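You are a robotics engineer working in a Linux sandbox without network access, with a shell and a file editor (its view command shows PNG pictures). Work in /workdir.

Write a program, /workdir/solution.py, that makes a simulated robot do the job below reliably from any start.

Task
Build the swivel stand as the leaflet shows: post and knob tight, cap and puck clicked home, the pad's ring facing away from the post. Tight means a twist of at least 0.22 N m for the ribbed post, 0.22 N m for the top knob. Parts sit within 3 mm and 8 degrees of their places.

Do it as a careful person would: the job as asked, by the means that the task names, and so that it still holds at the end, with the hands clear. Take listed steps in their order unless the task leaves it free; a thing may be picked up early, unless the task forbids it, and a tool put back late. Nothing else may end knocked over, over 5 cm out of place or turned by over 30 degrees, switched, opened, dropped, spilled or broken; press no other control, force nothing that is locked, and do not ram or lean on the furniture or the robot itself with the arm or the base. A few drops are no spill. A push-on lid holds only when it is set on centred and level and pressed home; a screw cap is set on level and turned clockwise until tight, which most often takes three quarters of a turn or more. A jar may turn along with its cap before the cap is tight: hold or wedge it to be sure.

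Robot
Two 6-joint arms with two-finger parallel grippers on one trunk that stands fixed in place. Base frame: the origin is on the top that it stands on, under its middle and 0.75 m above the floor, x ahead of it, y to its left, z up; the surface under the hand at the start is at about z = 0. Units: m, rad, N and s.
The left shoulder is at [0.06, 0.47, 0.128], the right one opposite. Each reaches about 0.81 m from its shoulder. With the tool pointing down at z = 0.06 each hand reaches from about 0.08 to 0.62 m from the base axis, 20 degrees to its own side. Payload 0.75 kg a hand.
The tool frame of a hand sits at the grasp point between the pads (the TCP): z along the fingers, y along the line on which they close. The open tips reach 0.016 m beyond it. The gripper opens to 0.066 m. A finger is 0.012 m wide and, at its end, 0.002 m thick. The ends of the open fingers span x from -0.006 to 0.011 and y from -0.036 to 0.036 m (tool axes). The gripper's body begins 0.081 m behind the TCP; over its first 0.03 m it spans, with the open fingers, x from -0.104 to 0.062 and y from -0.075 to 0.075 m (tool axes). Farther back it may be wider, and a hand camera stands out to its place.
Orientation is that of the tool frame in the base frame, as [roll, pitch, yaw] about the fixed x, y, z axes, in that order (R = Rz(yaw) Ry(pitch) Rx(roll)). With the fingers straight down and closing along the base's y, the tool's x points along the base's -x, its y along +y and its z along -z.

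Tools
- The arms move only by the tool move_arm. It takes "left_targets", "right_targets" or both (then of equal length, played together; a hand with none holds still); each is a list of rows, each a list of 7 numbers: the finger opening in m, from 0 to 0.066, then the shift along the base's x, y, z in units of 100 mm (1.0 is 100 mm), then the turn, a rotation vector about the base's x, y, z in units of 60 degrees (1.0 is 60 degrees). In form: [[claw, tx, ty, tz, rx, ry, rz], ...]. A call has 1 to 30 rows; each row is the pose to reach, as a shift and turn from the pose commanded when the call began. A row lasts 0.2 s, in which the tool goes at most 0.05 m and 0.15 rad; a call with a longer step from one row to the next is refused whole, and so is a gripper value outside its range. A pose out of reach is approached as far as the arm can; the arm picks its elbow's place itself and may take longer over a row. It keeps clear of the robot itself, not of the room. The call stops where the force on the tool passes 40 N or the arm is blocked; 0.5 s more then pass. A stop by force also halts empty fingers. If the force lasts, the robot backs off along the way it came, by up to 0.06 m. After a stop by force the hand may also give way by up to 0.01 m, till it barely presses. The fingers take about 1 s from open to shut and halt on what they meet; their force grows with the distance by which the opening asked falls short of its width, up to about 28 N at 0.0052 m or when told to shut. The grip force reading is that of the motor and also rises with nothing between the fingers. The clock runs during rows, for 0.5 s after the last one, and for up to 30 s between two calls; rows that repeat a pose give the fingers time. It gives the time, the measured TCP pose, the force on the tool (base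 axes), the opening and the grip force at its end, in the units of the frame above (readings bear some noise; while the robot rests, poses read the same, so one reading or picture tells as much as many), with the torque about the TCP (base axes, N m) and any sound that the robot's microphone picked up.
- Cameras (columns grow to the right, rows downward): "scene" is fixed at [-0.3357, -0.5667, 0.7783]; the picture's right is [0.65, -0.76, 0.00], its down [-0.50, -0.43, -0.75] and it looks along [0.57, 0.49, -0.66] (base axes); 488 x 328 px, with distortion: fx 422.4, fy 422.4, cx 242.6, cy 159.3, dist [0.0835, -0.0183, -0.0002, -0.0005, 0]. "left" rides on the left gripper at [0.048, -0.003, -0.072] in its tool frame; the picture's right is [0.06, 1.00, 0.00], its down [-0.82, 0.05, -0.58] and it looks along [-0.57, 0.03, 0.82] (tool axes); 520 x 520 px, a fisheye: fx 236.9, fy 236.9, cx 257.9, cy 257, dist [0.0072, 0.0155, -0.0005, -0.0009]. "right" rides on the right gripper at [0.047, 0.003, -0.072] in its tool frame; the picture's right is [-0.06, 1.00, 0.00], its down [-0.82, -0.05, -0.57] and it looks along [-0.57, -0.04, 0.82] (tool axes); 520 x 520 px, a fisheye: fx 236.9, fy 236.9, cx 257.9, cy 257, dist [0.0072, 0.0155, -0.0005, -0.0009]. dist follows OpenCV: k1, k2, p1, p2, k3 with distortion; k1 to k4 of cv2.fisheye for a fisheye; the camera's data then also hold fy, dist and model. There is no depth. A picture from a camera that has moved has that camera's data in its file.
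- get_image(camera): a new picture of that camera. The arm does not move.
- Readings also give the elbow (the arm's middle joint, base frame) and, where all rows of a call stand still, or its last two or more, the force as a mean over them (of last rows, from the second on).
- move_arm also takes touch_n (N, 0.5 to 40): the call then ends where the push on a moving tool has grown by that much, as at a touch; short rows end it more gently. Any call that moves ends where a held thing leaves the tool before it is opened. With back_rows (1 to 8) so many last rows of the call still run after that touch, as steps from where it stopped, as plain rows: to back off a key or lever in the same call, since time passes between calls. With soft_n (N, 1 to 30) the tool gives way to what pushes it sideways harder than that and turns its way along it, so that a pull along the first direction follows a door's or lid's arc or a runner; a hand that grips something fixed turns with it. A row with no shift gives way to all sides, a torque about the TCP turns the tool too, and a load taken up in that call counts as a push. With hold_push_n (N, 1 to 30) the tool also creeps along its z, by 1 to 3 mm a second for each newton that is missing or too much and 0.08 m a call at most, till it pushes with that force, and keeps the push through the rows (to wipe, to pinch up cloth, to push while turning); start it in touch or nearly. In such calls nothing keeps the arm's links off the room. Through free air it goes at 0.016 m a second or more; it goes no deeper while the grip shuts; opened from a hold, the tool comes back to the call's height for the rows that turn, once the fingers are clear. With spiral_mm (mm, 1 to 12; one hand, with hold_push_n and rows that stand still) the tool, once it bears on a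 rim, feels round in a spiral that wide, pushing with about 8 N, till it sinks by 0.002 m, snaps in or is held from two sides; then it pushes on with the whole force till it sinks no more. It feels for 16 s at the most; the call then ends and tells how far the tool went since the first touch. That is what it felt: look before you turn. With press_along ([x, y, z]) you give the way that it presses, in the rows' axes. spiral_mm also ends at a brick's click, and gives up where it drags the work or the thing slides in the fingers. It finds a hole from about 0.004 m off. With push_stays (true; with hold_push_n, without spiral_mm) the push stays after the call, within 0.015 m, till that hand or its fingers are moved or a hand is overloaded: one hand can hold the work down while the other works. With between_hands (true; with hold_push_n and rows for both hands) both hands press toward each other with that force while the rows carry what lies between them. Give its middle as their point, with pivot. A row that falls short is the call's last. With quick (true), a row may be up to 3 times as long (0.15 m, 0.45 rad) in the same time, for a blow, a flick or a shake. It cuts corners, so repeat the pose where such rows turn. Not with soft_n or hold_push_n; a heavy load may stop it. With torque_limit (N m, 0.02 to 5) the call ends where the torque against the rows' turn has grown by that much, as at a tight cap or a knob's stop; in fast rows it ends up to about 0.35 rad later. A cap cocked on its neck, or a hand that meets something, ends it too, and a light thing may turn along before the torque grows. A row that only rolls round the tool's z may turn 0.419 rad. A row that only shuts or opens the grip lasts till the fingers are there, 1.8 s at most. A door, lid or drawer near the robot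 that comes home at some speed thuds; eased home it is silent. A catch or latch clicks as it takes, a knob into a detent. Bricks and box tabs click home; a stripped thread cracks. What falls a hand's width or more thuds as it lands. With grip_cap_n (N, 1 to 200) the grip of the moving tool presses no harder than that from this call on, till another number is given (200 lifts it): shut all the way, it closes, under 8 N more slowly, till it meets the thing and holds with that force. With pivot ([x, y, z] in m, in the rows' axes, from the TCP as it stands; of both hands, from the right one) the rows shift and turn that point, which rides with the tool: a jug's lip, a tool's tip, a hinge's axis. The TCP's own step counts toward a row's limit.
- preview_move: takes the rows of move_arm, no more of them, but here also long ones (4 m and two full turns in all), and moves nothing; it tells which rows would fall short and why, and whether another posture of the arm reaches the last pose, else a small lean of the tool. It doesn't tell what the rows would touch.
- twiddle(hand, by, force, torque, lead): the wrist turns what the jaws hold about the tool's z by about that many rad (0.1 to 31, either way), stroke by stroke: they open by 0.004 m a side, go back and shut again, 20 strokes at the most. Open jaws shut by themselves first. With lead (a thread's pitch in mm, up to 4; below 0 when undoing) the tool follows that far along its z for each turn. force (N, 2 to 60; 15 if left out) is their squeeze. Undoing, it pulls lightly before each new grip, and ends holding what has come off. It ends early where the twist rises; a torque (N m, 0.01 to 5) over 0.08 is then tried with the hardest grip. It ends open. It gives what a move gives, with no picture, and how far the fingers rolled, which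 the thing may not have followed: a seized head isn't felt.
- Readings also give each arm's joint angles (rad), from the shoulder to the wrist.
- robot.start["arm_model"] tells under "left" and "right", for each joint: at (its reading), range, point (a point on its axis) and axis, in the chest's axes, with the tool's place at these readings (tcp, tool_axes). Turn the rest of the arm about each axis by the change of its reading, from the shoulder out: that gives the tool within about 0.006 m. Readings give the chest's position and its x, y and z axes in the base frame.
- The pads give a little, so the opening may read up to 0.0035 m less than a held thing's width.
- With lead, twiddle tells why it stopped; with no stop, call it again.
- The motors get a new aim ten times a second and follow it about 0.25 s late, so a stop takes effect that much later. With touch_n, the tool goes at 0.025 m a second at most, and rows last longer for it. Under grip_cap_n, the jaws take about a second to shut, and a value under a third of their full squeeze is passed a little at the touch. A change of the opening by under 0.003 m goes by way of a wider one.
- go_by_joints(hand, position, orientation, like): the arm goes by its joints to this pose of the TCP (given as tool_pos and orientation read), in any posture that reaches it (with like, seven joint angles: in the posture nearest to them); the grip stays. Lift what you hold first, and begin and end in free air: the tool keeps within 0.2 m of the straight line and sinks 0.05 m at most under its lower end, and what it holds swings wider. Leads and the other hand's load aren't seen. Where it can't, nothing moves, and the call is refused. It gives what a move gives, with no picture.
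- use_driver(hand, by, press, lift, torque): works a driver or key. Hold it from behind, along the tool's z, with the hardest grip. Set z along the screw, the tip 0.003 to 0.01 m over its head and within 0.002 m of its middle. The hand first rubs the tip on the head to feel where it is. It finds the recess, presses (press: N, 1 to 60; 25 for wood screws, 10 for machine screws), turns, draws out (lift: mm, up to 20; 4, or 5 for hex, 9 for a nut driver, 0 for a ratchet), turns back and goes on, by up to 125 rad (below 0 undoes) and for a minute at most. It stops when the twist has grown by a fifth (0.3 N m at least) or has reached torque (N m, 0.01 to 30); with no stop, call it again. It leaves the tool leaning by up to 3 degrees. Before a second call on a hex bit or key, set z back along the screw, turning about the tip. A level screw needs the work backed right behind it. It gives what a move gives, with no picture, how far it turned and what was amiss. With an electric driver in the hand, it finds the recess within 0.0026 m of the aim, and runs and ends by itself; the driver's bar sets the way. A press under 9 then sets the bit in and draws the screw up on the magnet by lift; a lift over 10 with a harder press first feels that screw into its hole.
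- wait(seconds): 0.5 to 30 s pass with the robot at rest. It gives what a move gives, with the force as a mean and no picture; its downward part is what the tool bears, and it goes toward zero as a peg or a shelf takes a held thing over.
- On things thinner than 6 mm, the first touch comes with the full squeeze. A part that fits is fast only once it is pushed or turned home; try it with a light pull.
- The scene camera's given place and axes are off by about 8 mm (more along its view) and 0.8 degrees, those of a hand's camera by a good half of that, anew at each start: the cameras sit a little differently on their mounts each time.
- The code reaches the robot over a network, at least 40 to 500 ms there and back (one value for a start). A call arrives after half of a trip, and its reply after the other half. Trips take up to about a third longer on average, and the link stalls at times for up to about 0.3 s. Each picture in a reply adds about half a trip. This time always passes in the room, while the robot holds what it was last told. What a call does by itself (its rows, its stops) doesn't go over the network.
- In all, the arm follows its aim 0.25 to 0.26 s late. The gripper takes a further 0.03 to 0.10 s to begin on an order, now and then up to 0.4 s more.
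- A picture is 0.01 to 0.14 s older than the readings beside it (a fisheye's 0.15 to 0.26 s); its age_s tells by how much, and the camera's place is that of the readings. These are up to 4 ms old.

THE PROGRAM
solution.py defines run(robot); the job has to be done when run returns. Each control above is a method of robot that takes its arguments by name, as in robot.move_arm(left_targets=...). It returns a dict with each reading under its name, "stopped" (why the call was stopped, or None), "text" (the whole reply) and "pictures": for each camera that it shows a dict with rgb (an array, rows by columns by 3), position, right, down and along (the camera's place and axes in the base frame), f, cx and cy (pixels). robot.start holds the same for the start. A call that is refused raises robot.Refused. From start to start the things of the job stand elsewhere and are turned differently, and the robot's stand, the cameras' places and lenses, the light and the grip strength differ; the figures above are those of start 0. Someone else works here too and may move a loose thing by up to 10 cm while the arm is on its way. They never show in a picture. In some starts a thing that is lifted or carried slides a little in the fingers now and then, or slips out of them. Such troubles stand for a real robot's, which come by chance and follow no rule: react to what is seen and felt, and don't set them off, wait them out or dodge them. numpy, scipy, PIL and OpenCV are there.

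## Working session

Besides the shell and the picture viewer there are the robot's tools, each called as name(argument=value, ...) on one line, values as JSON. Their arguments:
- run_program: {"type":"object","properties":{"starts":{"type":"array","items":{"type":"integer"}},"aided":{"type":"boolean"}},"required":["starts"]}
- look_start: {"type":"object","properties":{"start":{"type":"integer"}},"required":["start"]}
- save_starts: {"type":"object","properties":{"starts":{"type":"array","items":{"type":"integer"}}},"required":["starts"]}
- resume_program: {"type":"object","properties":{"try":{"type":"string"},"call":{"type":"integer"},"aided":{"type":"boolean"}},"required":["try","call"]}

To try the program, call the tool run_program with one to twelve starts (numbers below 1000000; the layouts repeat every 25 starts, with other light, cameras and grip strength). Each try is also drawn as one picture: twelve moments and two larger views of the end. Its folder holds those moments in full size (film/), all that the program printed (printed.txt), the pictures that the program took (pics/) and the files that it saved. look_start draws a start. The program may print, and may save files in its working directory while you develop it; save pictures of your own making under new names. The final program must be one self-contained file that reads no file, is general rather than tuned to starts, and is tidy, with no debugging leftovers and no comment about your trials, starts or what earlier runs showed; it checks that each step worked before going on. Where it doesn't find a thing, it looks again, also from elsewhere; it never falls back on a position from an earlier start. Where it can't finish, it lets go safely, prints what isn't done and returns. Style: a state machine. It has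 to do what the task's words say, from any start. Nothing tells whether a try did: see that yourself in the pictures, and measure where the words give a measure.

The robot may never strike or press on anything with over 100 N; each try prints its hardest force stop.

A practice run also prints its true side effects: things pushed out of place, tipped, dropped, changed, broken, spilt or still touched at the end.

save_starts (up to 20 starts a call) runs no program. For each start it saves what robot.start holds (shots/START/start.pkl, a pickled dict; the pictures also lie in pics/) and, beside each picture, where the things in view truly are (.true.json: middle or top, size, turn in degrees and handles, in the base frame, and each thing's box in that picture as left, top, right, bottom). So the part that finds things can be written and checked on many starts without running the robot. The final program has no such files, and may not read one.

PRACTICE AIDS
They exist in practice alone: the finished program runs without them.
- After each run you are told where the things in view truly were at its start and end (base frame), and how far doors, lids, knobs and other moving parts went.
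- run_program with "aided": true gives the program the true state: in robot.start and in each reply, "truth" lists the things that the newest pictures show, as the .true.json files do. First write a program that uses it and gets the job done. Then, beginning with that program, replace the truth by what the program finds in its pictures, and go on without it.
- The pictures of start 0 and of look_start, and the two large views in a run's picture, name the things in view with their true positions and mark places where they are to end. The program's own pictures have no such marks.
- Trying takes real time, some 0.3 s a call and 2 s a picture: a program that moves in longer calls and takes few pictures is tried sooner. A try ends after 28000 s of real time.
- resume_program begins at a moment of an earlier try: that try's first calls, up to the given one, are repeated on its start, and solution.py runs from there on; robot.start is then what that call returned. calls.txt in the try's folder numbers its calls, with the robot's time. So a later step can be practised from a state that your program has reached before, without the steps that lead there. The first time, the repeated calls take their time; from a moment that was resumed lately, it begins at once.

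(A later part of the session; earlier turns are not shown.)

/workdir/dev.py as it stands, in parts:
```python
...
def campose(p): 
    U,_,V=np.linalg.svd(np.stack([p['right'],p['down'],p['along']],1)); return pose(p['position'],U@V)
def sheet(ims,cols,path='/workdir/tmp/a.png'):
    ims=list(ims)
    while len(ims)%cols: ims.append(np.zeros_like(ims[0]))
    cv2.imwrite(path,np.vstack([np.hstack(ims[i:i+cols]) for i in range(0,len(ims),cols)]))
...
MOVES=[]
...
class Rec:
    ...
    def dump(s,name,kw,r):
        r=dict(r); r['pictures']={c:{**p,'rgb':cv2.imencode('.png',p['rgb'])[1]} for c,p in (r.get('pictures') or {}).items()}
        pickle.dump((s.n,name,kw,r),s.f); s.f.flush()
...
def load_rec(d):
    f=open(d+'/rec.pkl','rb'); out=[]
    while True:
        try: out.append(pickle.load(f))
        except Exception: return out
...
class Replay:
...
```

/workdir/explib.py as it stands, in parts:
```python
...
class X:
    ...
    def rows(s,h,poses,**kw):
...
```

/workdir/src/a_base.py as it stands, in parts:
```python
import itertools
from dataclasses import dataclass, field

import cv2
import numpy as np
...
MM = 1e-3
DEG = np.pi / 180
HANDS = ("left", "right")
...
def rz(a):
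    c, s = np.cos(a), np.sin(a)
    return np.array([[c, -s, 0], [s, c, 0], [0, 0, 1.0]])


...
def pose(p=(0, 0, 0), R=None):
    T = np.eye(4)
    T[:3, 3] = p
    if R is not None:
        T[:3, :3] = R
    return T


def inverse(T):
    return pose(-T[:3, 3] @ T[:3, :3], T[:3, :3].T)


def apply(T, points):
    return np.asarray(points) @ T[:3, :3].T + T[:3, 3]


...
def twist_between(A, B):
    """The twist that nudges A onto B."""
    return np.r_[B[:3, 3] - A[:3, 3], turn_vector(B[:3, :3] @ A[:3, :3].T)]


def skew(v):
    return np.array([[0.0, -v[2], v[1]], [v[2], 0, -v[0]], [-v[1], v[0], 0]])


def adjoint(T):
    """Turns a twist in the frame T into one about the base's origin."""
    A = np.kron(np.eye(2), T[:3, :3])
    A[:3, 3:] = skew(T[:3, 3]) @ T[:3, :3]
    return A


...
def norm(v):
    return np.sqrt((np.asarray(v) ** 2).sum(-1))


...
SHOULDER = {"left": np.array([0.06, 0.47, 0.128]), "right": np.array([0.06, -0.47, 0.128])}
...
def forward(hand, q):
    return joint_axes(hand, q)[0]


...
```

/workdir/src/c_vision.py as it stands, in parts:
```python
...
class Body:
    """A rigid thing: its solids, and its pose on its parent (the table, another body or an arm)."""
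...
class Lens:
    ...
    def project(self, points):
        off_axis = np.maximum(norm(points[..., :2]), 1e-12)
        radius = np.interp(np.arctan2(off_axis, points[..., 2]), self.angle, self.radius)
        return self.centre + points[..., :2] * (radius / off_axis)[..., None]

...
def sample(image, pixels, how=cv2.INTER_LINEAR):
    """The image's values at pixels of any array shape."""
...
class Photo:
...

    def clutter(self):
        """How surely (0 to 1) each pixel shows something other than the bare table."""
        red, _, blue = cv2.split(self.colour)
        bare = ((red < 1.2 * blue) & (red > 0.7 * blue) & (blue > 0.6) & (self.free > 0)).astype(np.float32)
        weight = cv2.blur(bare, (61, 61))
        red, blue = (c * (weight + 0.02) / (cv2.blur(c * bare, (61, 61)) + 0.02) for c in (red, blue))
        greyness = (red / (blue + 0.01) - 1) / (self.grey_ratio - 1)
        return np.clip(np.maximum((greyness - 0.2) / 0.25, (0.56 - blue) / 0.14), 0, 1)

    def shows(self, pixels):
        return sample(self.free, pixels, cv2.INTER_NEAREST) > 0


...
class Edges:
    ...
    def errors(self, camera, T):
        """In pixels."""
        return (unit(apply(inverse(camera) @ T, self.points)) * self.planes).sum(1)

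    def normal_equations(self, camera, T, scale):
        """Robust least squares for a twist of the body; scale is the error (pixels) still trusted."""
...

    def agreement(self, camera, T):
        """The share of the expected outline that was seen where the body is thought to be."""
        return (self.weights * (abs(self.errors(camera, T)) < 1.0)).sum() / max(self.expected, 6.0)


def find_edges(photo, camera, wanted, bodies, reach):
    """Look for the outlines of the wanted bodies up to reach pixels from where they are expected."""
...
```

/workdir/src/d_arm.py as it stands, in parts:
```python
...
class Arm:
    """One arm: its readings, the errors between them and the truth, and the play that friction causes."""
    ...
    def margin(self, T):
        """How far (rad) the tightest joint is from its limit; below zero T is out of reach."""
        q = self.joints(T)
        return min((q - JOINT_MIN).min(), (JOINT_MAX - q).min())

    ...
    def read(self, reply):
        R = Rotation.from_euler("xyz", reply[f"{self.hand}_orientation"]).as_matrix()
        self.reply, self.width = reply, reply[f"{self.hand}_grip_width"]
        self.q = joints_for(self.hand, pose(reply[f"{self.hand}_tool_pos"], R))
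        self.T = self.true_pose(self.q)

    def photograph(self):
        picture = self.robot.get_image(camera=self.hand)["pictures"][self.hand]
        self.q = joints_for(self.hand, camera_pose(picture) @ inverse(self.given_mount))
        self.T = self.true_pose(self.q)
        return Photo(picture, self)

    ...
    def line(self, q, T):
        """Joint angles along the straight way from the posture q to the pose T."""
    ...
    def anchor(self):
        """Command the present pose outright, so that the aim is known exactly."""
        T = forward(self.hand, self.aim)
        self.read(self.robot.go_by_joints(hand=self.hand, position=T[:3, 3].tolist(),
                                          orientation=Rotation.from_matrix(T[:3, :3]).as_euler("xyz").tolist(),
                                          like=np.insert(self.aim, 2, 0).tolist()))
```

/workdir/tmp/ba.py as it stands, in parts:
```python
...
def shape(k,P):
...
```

```bash
cd /workdir && export OPENBLAS_NUM_THREADS=1 && cat > tmp/k.py <<'E'
import sys; sys.path.insert(0,'/workdir')
from dev import *
M=pickle.load(open(f'runs/008_start1/moves.pkl','rb'))
f=lambda v:' '.join(f'{x*1e3:5.1f}' if abs(x)>1e-9 else '    .' for x in v)
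for a,b in zip(M[1:52],M[2:53]):
    print(f(np.clip(b['goal']-b['start'],-.099,.099)),'|',f(b['q']-b['goal']),'|',f(b['aim']-b['q']))
print(b['slack']*1e3)
E
python tmp/k.py
```

```text
-99.0  99.0 -99.0  15.9  99.0  99.0 |  -8.8   6.4 -12.3  33.0  21.9  -6.6 |  -1.0 -10.5 -13.6  -0.2  -5.2   8.4
-99.0 -36.9  36.5 -99.0 -99.0  99.0 |   3.2  -5.2   8.4 -26.1 -20.0  -0.8 |  -4.2  -5.3 -22.0  -6.1  -1.2   9.2
-99.0 -99.0  99.0  99.0 -18.1 -99.0 |   3.2   3.8  -2.6  22.2  18.8   5.2 |  -7.4 -31.1   2.6   3.7  -4.0 -12.0
-99.0 -99.0  99.0 -90.3 -99.0  99.0 |  -1.7  -3.1   1.0 -26.6 -15.8   1.5 |  -5.7 -27.9   1.6  -1.7  -4.3   2.5
-28.2 -99.0  99.0  94.2  99.0  99.0 |   3.4 -16.3   2.9  25.6  13.5   0.1 |  -9.1 -11.6  -1.3   4.6  -1.8   2.4
 99.0  99.0 -99.0 -23.4  29.0 -99.0 |   0.9  15.4  -5.5 -21.9  -3.4  -5.0 |   2.0  -5.0 -17.8  -5.4   1.6  -8.6
 99.0 -99.0  99.0  23.4 -76.5 -99.0 |  -4.4 -13.7   5.7  27.3 -13.3  -4.5 |   6.4 -13.3  -1.5  -0.8  -1.1  -4.1
-99.0  99.0 -99.0 -26.4  63.3  99.0 |  -0.8  17.2  -2.2 -33.0   4.2   8.2 |  -4.8  -8.5   0.8   0.3  -5.3   3.7
    . -16.1     .  34.7  -1.4  -9.3 |  -1.8  -1.5   5.5  28.5  -8.1  -5.2 |  -3.0 -29.0  -4.7   3.8   2.8  -7.1
    .  -2.4   1.2 -24.8     .   3.5 |   0.3   1.0   2.6  -2.0   0.5  -1.9 |  -3.3 -30.2  -1.8  -3.7   2.3   6.7
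    .  -2.4     .   1.4  -3.5   2.2 |  -0.3   0.5   1.3   7.4   5.5   1.1 |  -3.0 -30.5  -3.1   1.0  -4.0   5.3
    .  -1.2     .  -6.8  -7.0  -1.4 |  -0.4  -1.5   1.5  -4.4  -3.4  -3.4 |  -2.6 -28.9  -4.5  -1.3   0.4  -4.4
    .     .   1.3   5.2     .   2.9 |  -0.0  -1.4   2.2   2.9   3.8  -2.4 |  -2.6 -27.4  -3.5   2.9  -3.4   8.0
    .     .     .  -2.8  -6.3   2.4 |  -0.1  -0.7   1.4  -1.7  -0.1  -2.3 |  -2.5 -26.7  -4.9  -3.4  -0.1   9.8
    .     .     .   1.9  -1.5   2.1 |  -0.1   0.5  -1.1  -1.4   1.2   1.8 |  -2.4 -27.2  -3.8   6.6  -1.4   7.6
    .     .     .   1.5     .  -1.9 |  -0.3   0.3  -1.3   7.7   0.3  -0.0 |  -2.1 -27.5  -2.5  -1.4  -1.6  -4.9
    .  12.4   0.9  -6.1     .  -0.6 |  -0.4  -1.1   1.2  -4.9  -1.5  -2.1 |  -1.7  -7.1  -4.3  -2.1  -0.1  -2.8
    .     .     .   5.6     .   1.8 |   0.5   1.7  -0.5   1.6  -0.9   0.1 |  -2.2  -8.8  -3.7   3.0   0.8   7.9
    .  -1.8   1.3  -2.6     .     . |  -0.5   2.1  -1.8  -1.4   2.3   3.8 |  -1.7 -31.3  -2.2  -4.3  -1.4   4.1
    .  -1.0     .   2.4     .  -3.9 |   0.1   0.4   0.4  -2.4   0.1   4.0 |  -1.8 -31.3  -2.7   6.9  -1.5  -7.2
    .  -0.8     .   2.3  -0.7  -3.9 |   0.3   0.1   1.2   6.3   0.4  -3.3 |  -2.1 -31.2  -3.8   0.1  -1.5  -3.1
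    .  -0.8     .  -7.0  -1.7   3.7 |  -1.0   0.3   0.6  -4.6   0.6  -0.9 |  -1.1 -31.6  -4.4  -2.2  -2.0   8.9
    .  -0.7     .   6.7  -1.3     . |   0.8  -5.9   5.9   1.7  -8.0   2.2 |  -1.9 -25.6 -10.2   3.1   6.1   6.7
    .   2.4     .  -3.4   1.1  -1.6 |  -0.0  -2.0  -1.0  -2.4   7.6   2.0 |  -1.9  -5.2  -9.3  -3.1   4.9  -5.7
-99.0 -99.0  99.0  -6.2 -44.0 -99.0 |   1.0   1.4  -3.5  -4.0   5.6   0.7 |  -5.8  -6.9   1.0  -0.5  -2.6  -6.0
    .   0.9     .   2.1  -1.1     . |   0.4   1.4   0.6   4.9   2.5   1.6 |  -6.2  -8.4   0.4   4.2  -5.1  -7.6
    .     .     .  -5.6  -2.9  -0.6 |  -1.1   0.2   1.8   2.9  -4.2  -0.2 |  -5.1  -8.5  -1.4  -5.4  -0.5  -5.8
    .  -3.1     .  -0.8   1.6  -1.1 |   0.6   1.8   0.4  -1.9   3.5   2.0 |  -5.7 -29.9  -1.7  -3.0  -0.6  -7.9
    .  -2.1     .     .  -4.0  -1.2 |   0.2  -0.4   0.3  -0.6   3.3   1.5 |  -5.8 -29.2  -2.1  -2.3  -6.7  -8.9
    .     .     .     .  -3.8  -1.2 |  -1.2  -5.1   1.2   2.2  -7.5  -1.2 |  -4.6 -24.1  -3.3  -4.5   1.5  -7.4
    .   4.5     .   1.2   6.0     . |   0.0  -3.5   4.7   5.9   5.7   0.2 |  -4.6  -4.6  -8.0   1.2  -2.4  -7.6
    .     .     .  -5.9 -11.8  -0.6 |  -0.6   1.8   0.2  -3.8  -3.4  -0.9 |  -4.1  -6.4  -8.2  -1.6  -0.6  -6.8
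    .     .     .   4.9   3.5     . |   0.7   2.0  -0.4   1.7   3.7   1.9 |  -4.7  -8.5  -7.7   4.2  -1.4  -8.7
    .     .  15.1     . -18.5  -1.3 |  -0.1   1.3  -2.1  -0.1   0.6   1.1 |  -4.6  -9.8   3.1   4.3  -4.6  -8.0
    .     .   1.6     .     .  -1.2 |   0.0  -0.3  -0.1   0.0  -1.1   1.3 |  -4.7  -9.5   2.8   4.3  -3.5  -9.1
 99.0  99.0 -99.0  -3.0  99.0  99.0 |   1.1 -21.5   7.8  -0.9  -3.5   4.4 |   5.1  -7.6  -5.0  -3.5  -1.0   3.5
    .  17.0     .  -1.5  -4.7  -3.3 |   2.0  25.0   2.3  -2.1   0.5  -8.6 |   3.1  -8.8  -7.3  -1.4  -1.5  -4.6
    . -26.4     .  -2.2  -2.6  10.6 |  -0.7  21.0   1.1  -2.5  -6.4   0.8 |   3.8 -32.1  -8.3  -0.0   5.0   4.0
    . -21.6     .   4.0   5.0  -1.5 |   0.1   6.7   1.1   5.7   8.9   1.4 |   3.7 -34.8  -9.5   2.5  -2.4  -7.6
    .  -7.4     .  -5.8 -10.6  -1.3 |   0.1   0.9  -1.0  -5.2   0.5  -0.5 |   3.6 -34.4  -8.4   1.3  -2.7  -6.8
    .  -0.6     .   4.8     .     . |   0.5   0.6  -1.1   4.0   3.1   0.4 |   3.1 -34.9  -7.3   3.9  -5.8  -7.2
    .     .     .  -5.0  -1.4     . |   0.4   0.5  -2.7  -0.3   3.9  -0.6 |   2.7 -35.4  -4.6  -3.0  -6.5  -6.6
    .     .  21.7     . -20.5   1.9 |   0.3  -1.0  -8.1  -4.3  -1.1  -1.3 |   2.4 -34.4   3.1   1.2  -4.6   5.3
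    .     .   8.8   3.4     .   1.6 |  -0.1  -2.4  -0.4   4.7  -2.0   5.1 |   2.5 -32.0   2.0   1.7  -2.6   0.0
    .     .   5.0  -4.5  -3.2  -5.1 |   0.5   0.3  -2.4   0.8  -1.0   1.8 |   2.0 -32.3   4.3  -6.0  -3.8  -8.8
    .     .   3.3  -1.9     .  -1.2 |   0.3  -0.1  -2.8  -3.9   4.0   1.6 |   1.7 -32.2   6.6  -2.0  -7.7 -10.1
    .     .     .   3.3  -1.0  -1.4 |  -0.2  -0.6   1.6   5.9   1.1  -2.0 |   1.9 -31.5   5.0  -0.2  -5.0  -7.7
    .     .     .  -5.6  -2.8   1.9 |  -0.0   0.1   0.8   0.8   0.2  -1.7 |   1.9 -31.6   4.1  -7.2  -5.0   2.8
    .     .     .  -0.8  -1.1   1.7 |  -0.1  -1.9   5.7  -3.6  -5.4  -1.6 |   2.1 -29.7  -1.6  -3.5   0.4   4.1
    .     .     .   3.9  -0.9   1.5 |  -0.3   0.1   1.8   5.6  -0.8  -2.2 |   2.4 -29.8  -3.4  -1.2  -0.5   5.9
 55.3 -99.0  99.0   3.2 -99.0  99.0 |   1.7   8.2  -0.4   2.1   1.1   0.4 |   3.3 -13.8   6.5  -0.1  -2.1   5.1
[ 6.   14.56 15.49  4.8   2.4   6.74]
```

```bash
cd /workdir && cat > solution.py <<'E'
import sys; sys.path.insert(0,'/workdir')
from dev import *
def down(x,y,z,yaw=0,tilt=0): return pose((x,y,z),rz(yaw*DEG)@ry(-tilt*DEG)@DOWN)
SURVEY=((0.20,0.10,0.21,-80,0),(0.31,0.04,0.2,-50,0),(0.43,0.12,0.21,0,8),(0.46,0.28,0.2,-60,0),(0.47,0.42,0.21,20,8),(0.30,0.44,0.21,70,0),(0.33,0.22,0.22,0,0),(0.17,0.24,0.2,-50,0))
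def raw(a,rows):
    start=forward(a.hand,a.aim); tw=np.array([twist_between(start,forward(a.hand,r)) for r in rows])
    a.read(a.robot.move_arm(**{a.hand+'_targets':np.c_[np.full(len(rows),a.opening),tw[:,:3]*10,tw[:,3:]/(60*DEG)].tolist()})); a.aim=rows[-1].copy()
def run(robot):
    SLACK[:]=np.array([4,11,5,2.5,2.5,6])*1e-3
    robot=Rec(robot); A={h:Arm(robot,h) for h in HANDS}
    for h in HANDS: A[h].anchor()
    def park(h): s=-SIDE[h]; A[h].go(down(.28,s*.5,.25))
    park('right')
    rng=np.random.default_rng(0)
    for h in HANDS:
        s=-SIDE[h]; a=A[h]
        for x,y,z,yaw,tilt in SURVEY:
            T=down(x,s*y,z,s*yaw,tilt); assert a.margin(T)>0; a.go(T); a.photograph()
        park(h)
    a=A['left']; a.go(down(.26,.05,.2,-60),down(.26,.05,.14,-60)); q0=a.aim.copy(); W=rz(-q0[0]); L=[]
    def err(): return (forward('left',a.q)-forward('left',a.aim))[:3,3]@W*1e3
    def pos(): return forward('left',a.q)[:3,3]@W*1e3
    for name,back,n,noise in(('all1',[15,35,20,15,-15,20],1,[3]*6),('all3',[15,35,20,15,-15,20],3,[3]*6),('big',[30,60,40,30,-30,40],2,[3]*6),('wrist1',[0,0,0,15,15,0],1,[0,0,0,3,3,0]),('wrist30',[0,0,0,30,30,0],1,[0,0,0,3,3,0]),('wrist3',[0,0,0,15,15,0],3,[0,0,0,3,3,0]),('wristdither',[0,0,0,15,15,0],0,[0,0,0,3,3,0]),('dither',[15,30,20,15,-15,0],0,[3]*6)):
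        E=[];C=[];back=np.array(back)*1e-3
        for k in range(8):
            q=q0+rng.uniform(-1,1,6)*noise*1e-3
            raw(a,[q-back]+[q-back*(1-i/n) for i in range(n+1)]+[q] if n else [q+back*(-1)**i*(1-i/10) for i in range(9)]+[q,q]); E.append(err())
            if k%2: raw(a,[q]*5); C.append(err()-E[-1])
        print(name,'mean',np.mean(E,0),'std',np.std(E,0),'creep',np.mean(C,0),np.std(C,0))
    for j,ax in((0,1),(1,2),(2,0),(3,1),(4,0)):
        out=[]; p0=pos()
        for d in [1]*12+[-1]*16:
            q=a.aim.copy(); q[j]+=d*(2.5e-3 if j==1 else 1.2e-3); raw(a,[q]); out.append((pos()-p0)[ax])
        print('J',j+1,' '.join(f'{v:.1f}' for v in out))
    for n in(1,3,6):
        out=[]
        for k in range(4):
            raw(a,[q0-[0,.05,0,0,0,0]]*2+[q0]*2); p0=pos(); raw(a,[q0+[0,.02*min(1,i/n),0,0,0,0] for i in range(1,n+2)]); out.append(pos()-p0)
        print('descend',n,*out)
    pickle.dump(MOVES,open('moves.pkl','wb'))
E
```

```text
(no output)
```

run_program(starts=[4,7], aided=true)

```text
start 4: the program crashed; ended at 39 s after 20 calls; force stops 0; side effects: none; picture: runs/009_start4/film.png
truly, at the start (base frame, m): round base plate middle [0.308, 0.009, 0.03], turned -91.0 degrees; steel slug middle [0.365, 0.389, 0.007], turned 8.0 degrees; steel slug middle [0.145, 0.102, 0.007], turned 26.0 degrees; steel slug middle [0.202, 0.021, 0.007], turned 128.0 degrees; steel slug middle [0.436, 0.138, 0.007], turned 116.0 degrees; base cover middle [0.133, 0.313, 0.017], turned -105.0 degrees; silver trim ring middle [0.316, 0.125, 0.004], turned 117.0 degrees; white glide ring middle [0.111, -0.282, 0.004], turned -32.0 degrees; white glide ring middle [0.122, -0.04, 0.004], turned 86.0 degrees; two armed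 collar middle [0.478, -0.23, 0.017], turned -89.0 degrees; pinned link middle [0.325, -0.262, 0.014], turned 24.0 degrees; pad socket middle [0.413, -0.121, 0.018], turned -173.0 degrees; ring marked pad middle [0.405, -0.393, 0.069], turned -90.0 degrees; watch cradle middle [0.243, -0.383, 0.013], turned -29.0 degrees; ribbed post middle [0.427, 0.362, 0.043], turned 66.0 degrees; top knob middle [0.262, -0.141, 0.01], turned 38.0 degrees
truly, at the end (base frame, m): round base plate middle [0.308, 0.009, 0.03], turned -91.0 degrees; steel slug middle [0.365, 0.389, 0.007], turned 8.0 degrees; steel slug middle [0.145, 0.102, 0.007], turned 26.0 degrees; steel slug middle [0.202, 0.021, 0.007], turned 128.0 degrees; steel slug middle [0.436, 0.138, 0.007], turned 116.0 degrees; base cover middle [0.133, 0.313, 0.017], turned -105.0 degrees; silver trim ring middle [0.316, 0.125, 0.004], turned 117.0 degrees; white glide ring middle [0.111, -0.282, 0.004], turned -32.0 degrees; white glide ring middle [0.122, -0.04, 0.004], turned 86.0 degrees; two armed collar middle [0.478, -0.23, 0.017], turned -89.0 degrees; pinned link middle [0.325, -0.262, 0.014], turned 24.0 degrees; pad socket middle [0.413, -0.121, 0.018], turned -173.0 degrees; ring marked pad middle [0.405, -0.393, 0.069], turned -90.0 degrees; watch cradle middle [0.243, -0.383, 0.013], turned -29.0 degrees; ribbed post middle [0.427, 0.362, 0.043], turned 66.0 degrees; top knob middle [0.262, -0.141, 0.01], turned 38.0 degrees
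Traceback (most recent call last):
  File "solution.py", line 19, in run
    park(h)
    ~~~~^^^
  File "solution.py", line 12, in park
    def park(h): s=-SIDE[h]; A[h].go(down(.28,s*.5,.25))
                             ~~~~~~~^^^^^^^^^^^^^^^^^^^^
  File "/workdir/src/d_arm.py", line 131, in go
    self.follow(path[1:], pace, rest)
    ~~~~~~~~~~~^^^^^^^^^^^^^^^^^^^^^^
  File "/workdir/src/d_arm.py", line 107, in follow
    self.send(aims, pace, rest)
    ~~~~~~~~~^^^^^^^^^^^^^^^^^^
  File "/workdir/src/d_arm.py", line 92, in send
    raise Setback(f"the {self.hand} arm stopped: {self.reply['stopped']}")
dev.Setback: the left arm stopped: stopped in row 4 (left hand): the arm was blocked (upper arm on something outside); the commanded pose is now the measured one

start 7: the program ran to its end; ended at 416 s after 298 calls; force stops 0; side effects: none; picture: runs/009_start7/film.png
truly, at the start (base frame, m): round base plate middle [0.278, -0.009, 0.03], turned 1.0 degrees; steel slug middle [0.431, 0.141, 0.007], turned 48.0 degrees; steel slug middle [0.475, 0.273, 0.007], turned -172.0 degrees; steel slug middle [0.4, -0.053, 0.007], turned -65.0 degrees; steel slug middle [0.174, 0.15, 0.007], turned 23.0 degrees; base cover middle [0.251, 0.406, 0.017], turned -160.0 degrees; silver trim ring middle [0.43, 0.075, 0.004], turned 179.0 degrees; white glide ring middle [0.085, 0.024, 0.004], turned -43.0 degrees; white glide ring middle [0.26, 0.15, 0.004], turned -60.0 degrees; two armed collar middle [0.154, -0.35, 0.017], turned -2.0 degrees; pinned link middle [0.35, -0.285, 0.014], turned -89.0 degrees; pad socket middle [0.24, -0.123, 0.018], turned -74.0 degrees; ring marked pad middle [0.405, -0.343, 0.069], turned -90.0 degrees; watch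 cradle middle [0.275, -0.207, 0.013], turned 33.0 degrees; ribbed post middle [0.385, 0.239, 0.043], turned -96.0 degrees; top knob middle [0.346, -0.142, 0.01], turned -66.0 degrees
truly, at the end (base frame, m): round base plate middle [0.278, -0.009, 0.03], turned 1.0 degrees; steel slug middle [0.431, 0.141, 0.007], turned 48.0 degrees; steel slug middle [0.475, 0.273, 0.007], turned -172.0 degrees; steel slug middle [0.4, -0.053, 0.007], turned -65.0 degrees; steel slug middle [0.174, 0.15, 0.007], turned 23.0 degrees; base cover middle [0.251, 0.406, 0.017], turned -160.0 degrees; silver trim ring middle [0.43, 0.075, 0.004], turned 179.0 degrees; white glide ring middle [0.085, 0.024, 0.004], turned -43.0 degrees; white glide ring middle [0.26, 0.15, 0.004], turned -60.0 degrees; two armed collar middle [0.154, -0.35, 0.017], turned -2.0 degrees; pinned link middle [0.35, -0.285, 0.014], turned -89.0 degrees; pad socket middle [0.24, -0.123, 0.018], turned -74.0 degrees; ring marked pad middle [0.405, -0.343, 0.069], turned -90.0 degrees; watch cradle middle [0.275, -0.207, 0.013], turned 33.0 degrees; ribbed post middle [0.385, 0.239, 0.043], turned -96.0 degrees; top knob middle [0.346, -0.142, 0.01], turned -66.0 degrees
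all1 mean [-0.32  3.02 -3.82] std [0.55 0.44 1.16] creep [-0.15 -0.15 -0.45] [0.04 0.02 0.09]
all3 mean [-0.86  2.79 -4.65] std [0.33 0.65 1.12] creep [-0.13 -0.16 -0.4 ] [0.05 0.02 0.  ]
big mean [-1.06  2.12 -4.19] std [0.74 0.73 0.48] creep [-0.21 -0.15 -0.5 ] [0.04 0.05 0.07]
wrist1 mean [-1.72  1.78 -7.7 ] std [0.37 0.57 1.18] creep [-0.04 -0.15 -0.12] [0.03 0.15 0.04]
wrist30 mean [-2.07  1.04 -9.01] std [1.02 0.3  0.61] creep [ 0.08 -0.12  0.15] [0.13 0.08 0.09]
wrist3 mean [-1.5   0.57 -9.69] std [0.63 0.4  0.29] creep [-0.08  0.01 -0.07] [0.06 0.07 0.08]
wristdither mean [-2.63 -0.13 -9.79] std [0.27 0.41 0.12] creep [-0.06 -0.   -0.05] [0.04 0.05 0.09]
dither mean [ -2.91  -1.08 -11.92] std [1.02 0.71 1.06] creep [0.08 0.05 0.07] [0.09 0.04 0.08]
J 1 0.0 0.2 0.1 0.1 -0.9 -0.9 -1.0 -1.1 -1.1 -1.6 -2.6 -3.1 -3.2 -3.3 -3.3 -3.3 -3.3 -2.3 -2.7 -2.9 -2.9 -2.9 -2.8 -2.7 -1.6 -0.9 -0.2 -0.1
J 2 0.0 -0.1 -0.4 -0.8 -1.6 -1.8 -2.1 -4.7 -6.1 -6.9 -7.3 -10.8 -10.9 -10.8 -10.9 -10.9 -10.7 -10.6 -10.4 -10.2 -10.0 -9.8 -9.5 -8.1 -6.9 -6.0 -4.1 -3.7
J 3 0.1 0.6 0.6 0.1 0.0 -0.3 -1.5 -2.3 -2.3 -2.3 -2.0 -2.3 -2.4 -2.4 -2.5 -2.9 -3.1 -3.3 -2.5 -2.3 -2.2 -1.7 -1.5 -1.4 -1.8 -1.0 -0.8 -0.5
J 4 0.0 -0.0 -0.0 0.0 0.0 -0.0 -1.8 -1.7 -1.8 -1.7 -1.7 -2.6 -2.7 -2.6 -2.6 -2.7 -2.6 -2.6 -1.3 -1.3 -1.2 -1.3 -1.2 -0.0 0.0 0.0 0.1 0.1
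J 5 0.0 0.0 0.2 0.2 0.1 0.1 -0.6 -0.6 -1.1 -1.2 -1.2 -1.3 -1.3 -1.4 -1.6 -1.6 -1.5 -1.5 -1.4 -1.1 -0.9 -0.9 -0.9 0.9 0.9 0.8 0.8 0.9
descend 1 [ -0.36  -0.06 -10.7 ] [ -1.02  -0.3  -11.1 ] [ 0.8   0.07 -6.9 ] [-0.14  0.17 -7.6 ]
descend 3 [ -0.62  -0.15 -10.6 ] [ 0.77 -0.25 -8.3 ] [  0.01  -0.22 -10.7 ] [ 1.33  0.26 -8.9 ]
descend 6 [ 1.08 -0.06 -6.6 ] [ 0.18 -0.08 -9.4 ] [ 1.24 -0.9  -7.  ] [  0.79   0.52 -10.1 ]
```

```bash
cd /workdir && export OPENBLAS_NUM_THREADS=1 && ls runs/009_start4/film && tail -3 runs/009_start4/calls.txt | cut -c1-300 && python - <<'E'
from dev import *
L=load_rec('runs/009_start4')
print(L[-1][3]['text'][:900]); print(L[-3][3]['left_elbow'],L[-3][3]['left_joint angles'])
for s in range(25):
    r=pickle.load(open(f'shots/{s}/start.pkl','rb')); print(s,np.round(r['pictures']['scene']['position'],2),end='; ')
import glob
fs=sorted(glob.glob('runs/009_start4/film/*'))[-3:]
sheet([cv2.resize(cv2.imread(f),(560,420)) for f in fs],3)
E
```

```text
00_0s.png
01_6s.png
02_6s.png
03_13s.png
04_13s.png
05_20s.png
06_20s.png
07_29s.png
08_29s.png
09_36s.png
10_36s.png
11_39s.png
18 36.4 s move_arm
19 36.7 s get_image
20 38.6 s move_arm
clock: 38.6
left_tool_pos: [0.1864, 0.2715, 0.2008]
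left_orientation: [3.138, -0.03, 2.33]
left_force: [1.9, 3.2, -2.0]
left_torque: [0.06, 0.07, -0.05]
left_grip_width: 0.0661
left_grasp_force: 0.0
left_joint angles: [1.002, -0.384, 0.0, 2.049, 0.003, 1.506, 0.188]
left_elbow: [0.029, 0.5182, 0.428]
right_tool_pos: [0.2792, -0.5003, 0.2421]
right_orientation: [3.136, -0.025, 3.142]
right_force: [0.0, 0.5, 0.1]
right_torque: [0.0, 0.05, -0.05]
right_grip_width: 0.0661
right_grasp_force: 0.0
right_joint angles: [-0.14, -0.438, 0.0, 1.953, 0.002, 1.653, -0.14]
right_elbow: [-0.012, -0.4599, 0.425]
left joints allow a turn about the tool's z of: [3.142, -2.793]
the left upper arm leant on something, up to 27 N
chest position: [-0.0001, -0.0001, 0.128]
chest axes: [[1.0, 0.0001, 0.0001], [-0.0001, 1.0, 0.0001], [-0.0001, -0.0001, 1.0]]
stops so far: 1
stopped in row 4 (left hand): the arm wa
[0.0401, 0.511, 0.43] [1.117, -0.347, 0.0, 2.002, -0.002, 1.466, 0.246]
0 [-0.34 -0.57  0.78]; 1 [ 0.03 -0.17  1.1 ]; 2 [-0.05 -0.96  0.51]; 3 [-0.18 -0.15  1.34]; 4 [-0.04 -0.24  1.07]; 5 [-0.05 -0.71  0.77]; 6 [-0.02  0.21  1.08]; 7 [-0.16  0.09  1.02]; 8 [-0.13  0.17  1.35]; 9 [ 0.04 -0.17  1.09]; 10 [0.03 0.   1.12]; 11 [ 0.04 -0.21  1.04]; 12 [-0.14 -0.05  1.37]; 13 [-0.16  0.16  1.36]; 14 [-0.2   0.25  1.31]; 15 [0.07 0.31 1.11]; 16 [ 0.04 -0.01  1.09]; 17 [-0.06  0.11  1.11]; 18 [-0.09 -0.6   0.89]; 19 [0.05 0.01 1.11]; 20 [-0.45 -1.39  0.83]; 21 [-0.09  0.03  1.04]; 22 [-0.09  0.2   1.46]; 23 [0.05 0.16 1.17]; 24 [0.04 0.25 1.06]; 
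```

View /workdir/tmp/a.png

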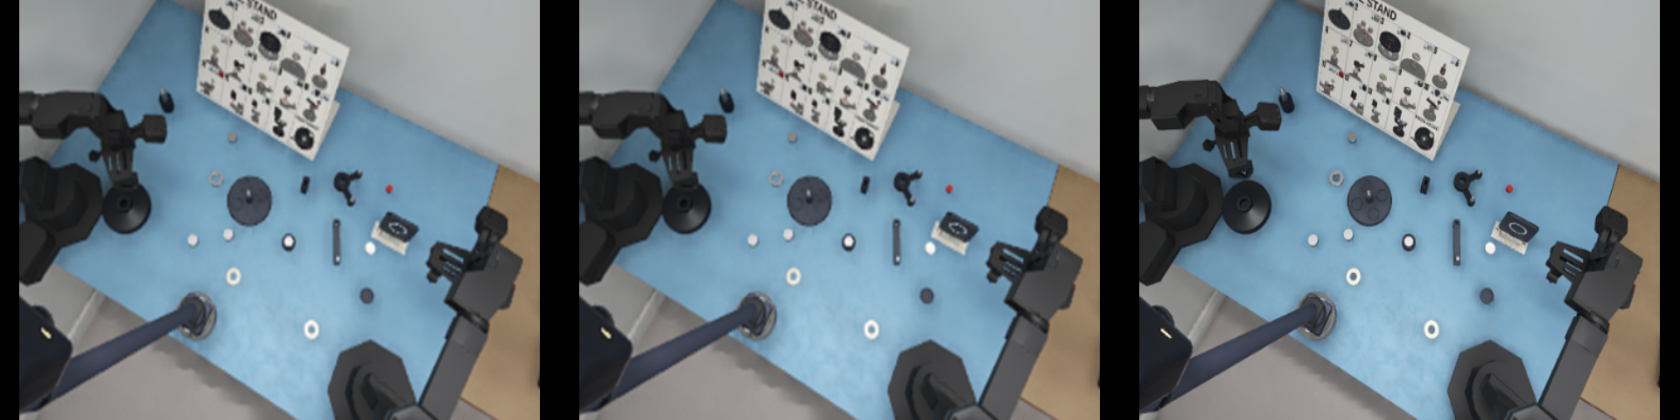

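```bash
cd /workdir && export OPENBLAS_NUM_THREADS=1 && python - <<'E'
from dev import *
ims=[]
xs=np.arange(.95,-.2,-.005); ys=np.arange(.9,-.9,-.005); G=np.stack([*np.meshgrid(xs,ys,indexing='ij'),np.zeros((len(xs),len(ys)))],-1)
for s in range(25):
    p=pickle.load(open(f'shots/{s}/start.pkl','rb'))['pictures']['scene']; X=apply(inverse(campose(p)),G); u=X[...,:2]/X[...,2:]; r2=(u**2).sum(-1,keepdims=True); d=p.get('dist',[0,0])
    u=u*(1+d[0]*r2+d[1]*np.minimum(r2,1.5)**2)*p['f']+[p['cx'],p['cy']]; im=sample(p['rgb'],u)[...,::-1].copy()
    for y in(.6,-.6): cv2.line(im,(int((.9-y)/.005),0),(int((.9-y)/.005),300),(0,0,255),1)
    for x in(.7,.5): cv2.line(im,(0,int((.95-x)/.005)),(400,int((.95-x)/.005)),(0,0,255),1)
    cv2.putText(im,str(s),(2,20),0,.7,(0,255,255),2); ims.append(im)
sheet(ims,5)
E
```

```text
(no output)
```

View /workdir/tmp/a.png

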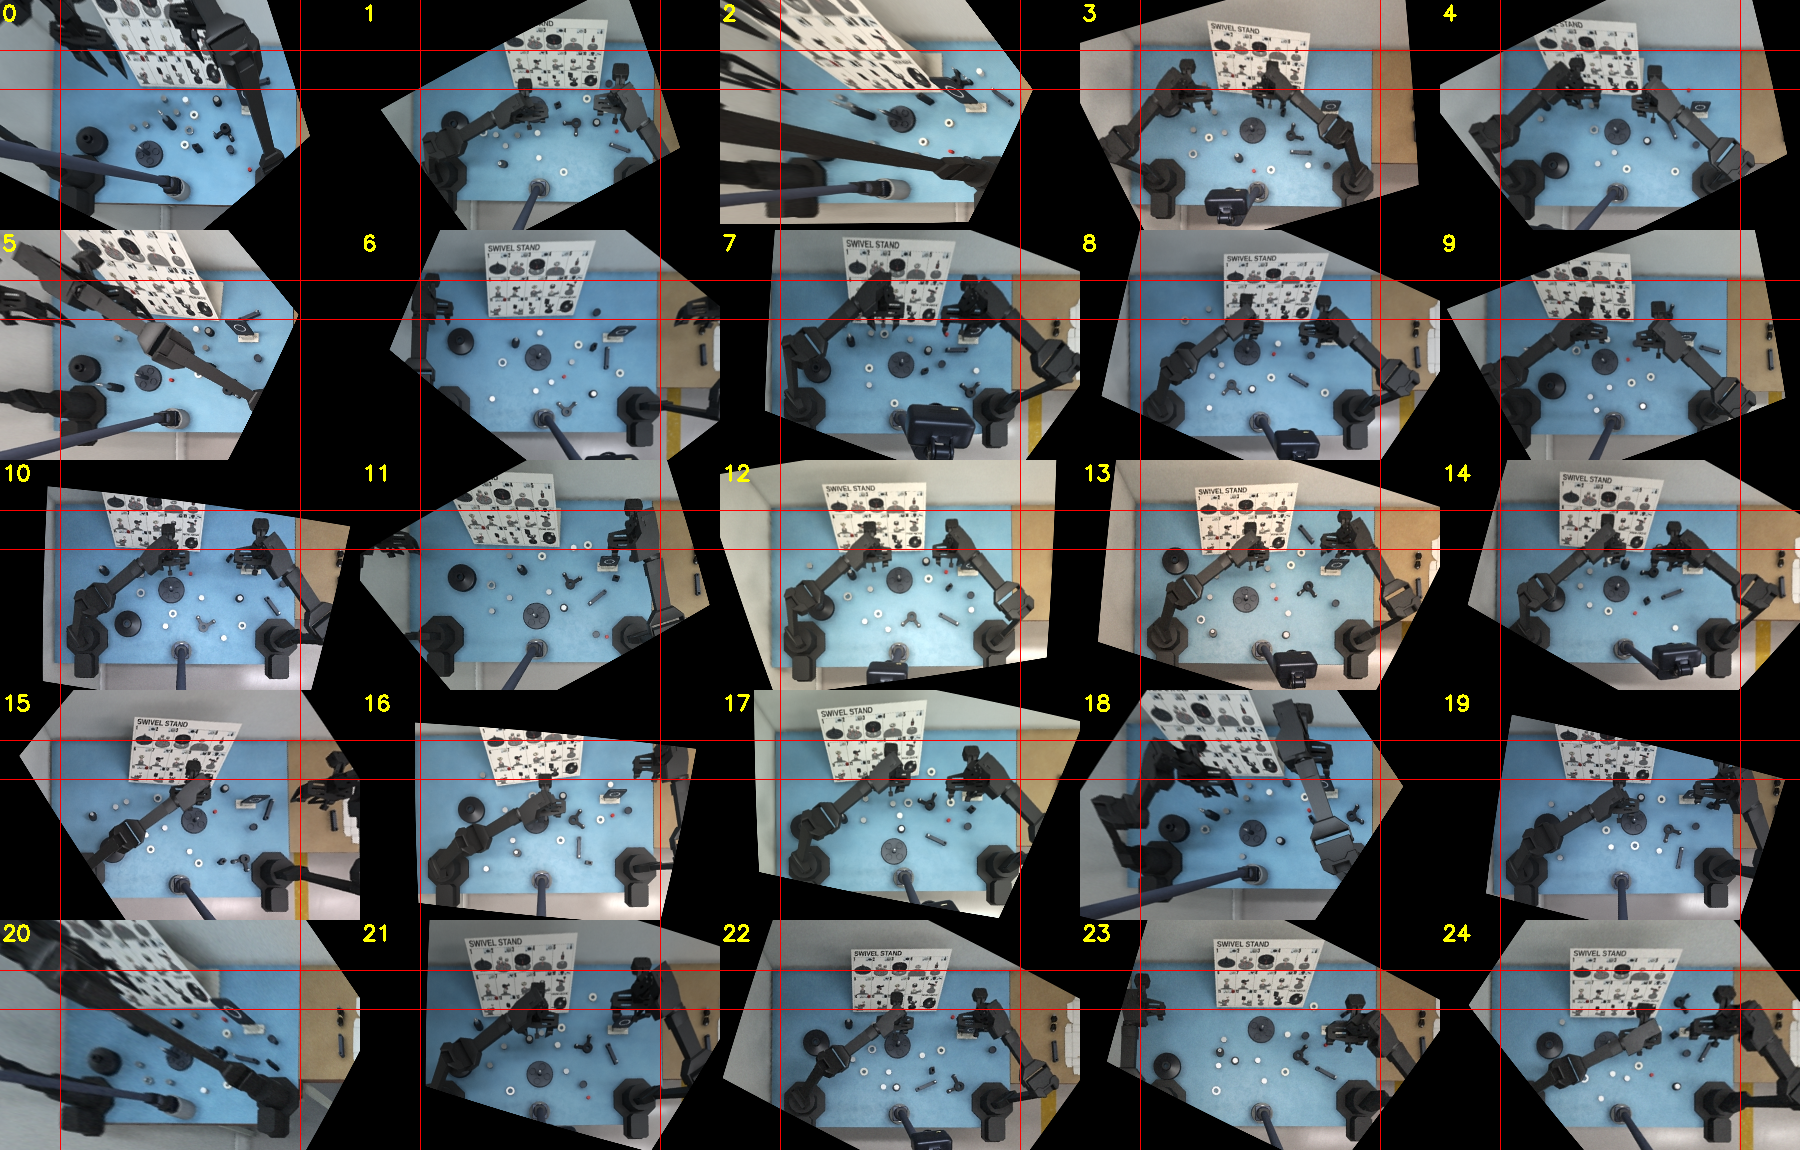

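```bash
cd /workdir && export OPENBLAS_NUM_THREADS=1 && sed -i 's/^SLACK = .*/SLACK = np.array([4.0, 11, 5, 2.5, 2.5, 6]) * 1e-3/' src/d_arm.py && cat > src/e_world.py <<'E'


# ---------------------------------------------------------------- what is known of the scene

TABLE_LOW, TABLE_HIGH = np.array([-0.05, -0.60]), np.array([0.71, 0.61])
DRIFT = np.array([1.0, 1.2, 1.2, 2.5, 2.5, 2.5]) * 1e-3
ARM_PRIOR = np.r_[0.012, 0.012, 0.012, 0.045, 0.03, 0.035, DRIFT, [5 * MM] * 3, 0.004, 0.004, 0]
FIXTURES = ((np.zeros(2), 0.06), (SHOULDER["left"][:2], 0.10), (SHOULDER["right"][:2], 0.10))


def spread(sideways, yaw=0.0, height=0.0, tilt=0.0):
    """Standard deviations of a pose, from mm and degrees."""
    return np.r_[np.array([sideways, sideways, height]) * MM, np.array([tilt, tilt, yaw]) * DEG]


def on_free_table(points):
    inside = ((points[..., :2] > TABLE_LOW) & (points[..., :2] < TABLE_HIGH)).all(-1)
    return inside & np.all([norm(points[..., :2] - middle) > radius for middle, radius in FIXTURES], axis=0)


def ground(camera, rays, height):
    """Where rays of the camera meet a level plane."""
    rays = rays @ camera[:3, :3].T
    return camera[:3, 3] + rays * ((height - camera[2, 3]) / np.minimum(rays[..., 2:], -0.05))


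def small_blobs(photo):
    """Rays to the middles of the small things that stand free on the table."""
    count, labels, stats, middles = cv2.connectedComponentsWithStats((photo.clutter > 0.5).astype(np.uint8))
    cut = np.bincount(labels[cv2.erode(photo.free, np.ones((5, 5), np.uint8)) == 0], minlength=count) > 0
    camera, rays = photo.camera, photo.lens.rays(middles)
    places = ground(camera, rays, 7 * MM)
    distance = norm(places - camera[:3, 3])
    size = stats[:, 2:4].max(1) * distance / photo.lens.f
    return rays[~cut & (size > 0.016) & (size < 0.058) & (stats[:, 4] > 0.4 * stats[:, 2] * stats[:, 3])
                & (distance < 1.8 * camera[2, 3]) & on_free_table(places)]


class World:
    """The bodies, and one Kalman filter over their poses and the arms' errors."""

    def __init__(self, arms):
        self.arms, self.bodies, self.nodes, self.P, self.last_view = arms, [], [], np.zeros((0, 0)), {}
        for arm in arms:
            self.reset(arm, ARM_PRIOR)

    def reset(self, node, sigma):
        if node not in self.nodes:
            node.slot = slice(len(self.P), len(self.P) + len(sigma))
            self.nodes, self.P = self.nodes + [node], np.pad(self.P, (0, len(sigma)))
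        self.P[node.slot], self.P[:, node.slot] = 0, 0
        self.loosen(node, sigma)

    def loosen(self, node, sigma):
        """Add uncertainty; a body's is given in the base's axes."""
        axes = np.kron(np.eye(2), node.T[:3, :3]) if isinstance(node, Body) else np.eye(len(sigma))
        self.P[node.slot, node.slot] += axes.T @ np.diag(sigma ** 2) @ axes

    def put(self, body, parent, local, sigma):
        body.parent, body.local = parent, local
        if body not in self.bodies:
            self.bodies.append(body)
        self.reset(body, sigma)

    def effect(self, node, *posture):
        """The twist of a node, about the base's origin, for each of the filter's unknowns."""
        J = self.effect(node.parent) if node.parent else np.zeros((6, len(self.P)))
        J[:, node.slot] = node.effect(*posture)
        return J

    def correct(self, step):
        for node in self.nodes:
            node.correct(step[node.slot])

    def step(self, H, g, gone):
        """One Gauss-Newton step of an update that has already gone some way from the prior."""
        step = -np.linalg.solve(np.eye(len(g)) + self.P @ H, self.P @ g + gone)
        self.correct(step)
        return gone + step

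    def calibrate(self, photos):
        """Find the arms' errors roughly, so that blobs seen in several photos fall on the same spots."""
        blobs = [small_blobs(photo) for photo in photos]
        source = np.repeat(np.arange(len(photos)), [len(rays) for rays in blobs])
        gone = np.zeros(len(self.P))
        for scale in np.geomspace(25 * MM, 3 * MM, 14):
            places, J = [], []
            for photo, rays in zip(photos, blobs):
                camera, effect = photo.camera, self.effect(photo.arm, photo.q)
                for place in ground(camera, rays, 7 * MM):
                    sight = place - camera[:3, 3]
                    places.append(place[:2])
                    J.append(np.c_[np.eye(2), -sight[:2] / sight[2]] @ np.c_[np.eye(3), -skew(place)] @ effect)
            places, J = np.array(places), np.array(J)
            pairs = (source[:, None] != source) / (1 + (norm(places[:, None] - places) / scale) ** 2) ** 3
            pairs /= np.sqrt(np.outer(1 + pairs.sum(1), 1 + pairs.sum(1))) * scale ** 2
            coupling = np.diag(pairs.sum(1)) - pairs
            H = sum(J[:, k].T @ coupling @ J[:, k] for k in (0, 1))
            gone = self.step(H, sum(J[:, k].T @ coupling @ places[:, k] for k in (0, 1)), gone)
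        self.P = np.linalg.solve(np.eye(len(H)) + self.P @ H / 4, self.P)

    def absorb(self, photo, reaches=(6, 3, 2)):
        """Update everything from one photo; gives the agreement of each body that it shows well enough."""
        arm = photo.arm
        kept = 0.97 * np.exp(-norm(photo.q - self.last_view.get(arm, np.inf)) / 0.4)
        drift = slice(arm.slot.start + 6, arm.slot.start + 12)
        self.P[drift] *= kept
        self.P[:, drift] *= kept
        self.P[drift, drift] += np.diag(DRIFT ** 2) * (1 - kept ** 2)
        arm.correct(np.r_[np.zeros(6), (kept - 1) * arm.drift, np.zeros(6)])
        self.last_view[arm], trusted = photo.q, self.bodies
        for _ in range(2):
            gone = np.zeros(len(self.P))
            for reach in reaches:
                edges = find_edges(photo, photo.camera, self.bodies, self.bodies, reach)
                for _ in range(3):
                    H, g = self.evidence(photo, {body: edges[body] for body in trusted}, reach / 2)
                    gone = self.step(H, g, gone)
            agreement = {b: e.agreement(photo.camera, b.T) for b, e in edges.items() if e.expected > 10}
            doubtful = [body for body in trusted if agreement.get(body, 1) < 0.3]
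            if not doubtful or trusted is not self.bodies:
                break
            trusted = [body for body in trusted if body not in doubtful]
            self.correct(-gone)
        self.P = np.linalg.solve(np.eye(len(H)) + self.P @ H, self.P)
        self.P = (self.P + self.P.T) / 2
        trace_photo(self, photo, edges, agreement)  # DEV
        return agreement

    def evidence(self, photo, edges, scale):
        H, g = np.zeros_like(self.P), np.zeros(len(self.P))
        camera, camera_effect = photo.camera, self.effect(photo.arm, photo.q)
        for body, outline in edges.items():
            if len(outline.points) > 5:
                T = body.T
                A = adjoint(pose(-T[:3, 3])) @ (self.effect(body) - camera_effect)
                own_H, own_g = outline.normal_equations(camera, T, scale)
                soften = np.linalg.inv(np.eye(6) + own_H @ outline.bias(camera, T, photo.lens.f))
                H, g = H + A.T @ soften @ own_H @ A, g + A.T @ soften @ own_g
        return H, g
E
python - <<'E'
s=open('/workdir/src/c_vision.py').read()
s=s.replace('''    def clutter(self):''','''    @cached_property
    def clutter(self):''')
s=s.replace('''    def agreement(self, camera, T):''','''    def bias(self, camera, T, focal):
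        """Covariance of the error in the pose that blur and glare cause, however many points there are."""
        points = apply(T, self.points)
        sight, radius = points.mean(0) - camera[:3, 3], norm(points - points.mean(0)).mean() + MM
        pixel = norm(sight) / focal
        C = np.diag(np.repeat([0.2 * pixel, 0.3 * pixel / radius], 3) ** 2)
        C[:3, :3] += np.outer(sight, sight) * (0.4 * pixel / radius) ** 2
        return C

    def agreement(self, camera, T):''')
open('/workdir/src/c_vision.py','w').write(s)
s=open('/workdir/src/a_base.py').read()
s=s.replace("from dataclasses import dataclass, field\n","from dataclasses import dataclass, field\nfrom functools import cached_property, lru_cache\n")
open('/workdir/src/a_base.py','w').write(s)
E
cat >> dev.py <<'E'
def trace_photo(*a): pass
NAMES={'round base plate':'plate','steel slug':'slug','base cover':'cover','silver trim ring':'trim','white glide ring':'glide','two armed collar':'collar','pinned link':'link','pad socket':'socket','ring marked pad':'pad','watch cradle':'cradle','ribbed post':'post','top knob':'knob'}
def truth_bodies(T):
    B=[]
    for t in T:
        if t['name'] not in NAMES: continue
        k=NAMES[t['name']]; R=rz(t['yaw']*DEG); B.append(Body(k,SHAPES[k],pose(np.r_[t['centre'][:2],t['foot_top_z'][0]]+R[:,0]*{'collar':-0.0155,'link':0.0445}.get(k,0),R)))
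    return B
def survey_of(d,n=16):
    R=Replay(d); A={h:Arm(R,h) for h in HANDS}; P=[]
    for k,name,kw,r in R.L:
        if name=='get_image' and len(P)<n: R.n=k-1; P.append(A[kw['camera']].photograph())
    import json
    return World(list(A.values())),P,truth_bodies(json.load(open(f'/workdir/shots/{int(d.split("start")[-1])%25}/pics/000_scene.true.json'))['things'])
E
cat > tmp/s1.py <<'E'
import sys; sys.path.insert(0,'/workdir')
from dev import *
ims=[]
for d in ('008_start1','008_start2','008_start3','008_start6'):
    W,P,B=survey_of('runs/'+d); t=time.time(); W.calibrate(P); print(time.time()-t,[len(small_blobs(p)) for p in P],*[a.offsets*1e3 for a in W.arms])
    G=np.stack([*np.meshgrid(np.arange(.71,-.05,-.002),np.arange(.61,-.6,-.002),indexing='ij')],-1); G=np.dstack([G,np.full(G.shape[:2],.005)]); S=0;Wt=0;C=0
    for p in P:
        c=p.camera; X=apply(inverse(c),G); u=p.lens.project(X); w=p.shows(u)*np.minimum(c[2,3]/norm(X),.85)**4; S=S+w*sample(p.clutter,u); Wt=Wt+w; C=C+w[...,None]*sample(p.colour,u)
    ims+=[np.repeat((S/(Wt+.01)*255).astype(np.uint8)[...,None],3,2),np.clip(C/(Wt[...,None]+.01)*[110,155,185],0,255).astype(np.uint8)[...,::-1]]
    ims[-2][Wt<.8,2]=128
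sheet(ims[:6],2)
E
python tmp/s1.py
```

```text
0.1184377670288086 [5, 6, 2, 4, 0, 1, 7, 5, 9, 5, 3, 3, 1, 1, 5, 5] [  1.88  -0.97   0.28   2.08 -37.17  46.55] [  3.32   2.56  -3.14 -45.12 -32.06  18.33]
0.1037147045135498 [7, 6, 4, 3, 1, 1, 3, 3, 7, 7, 4, 6, 1, 3, 4, 6] [ -1.87   0.26   8.56 -18.34  38.36  -0.25] [ -7.55   0.7   -0.27  50.    25.42 -29.19]
0.10351347923278809 [5, 6, 2, 4, 1, 3, 6, 3, 8, 6, 1, 2, 0, 2, 1, 3] [ -2.     4.1    1.92  23.63 -17.03  31.25] [-4.27 -2.08  0.04 46.64  5.81 44.54]
0.10420083999633789 [8, 5, 2, 2, 0, 0, 2, 5, 9, 9, 4, 3, 1, 1, 6, 5] [  0.29   5.2    5.94 -20.31  21.29 -16.34] [ -0.76   5.39  -0.06 -46.45  -8.07 -65.44]
```

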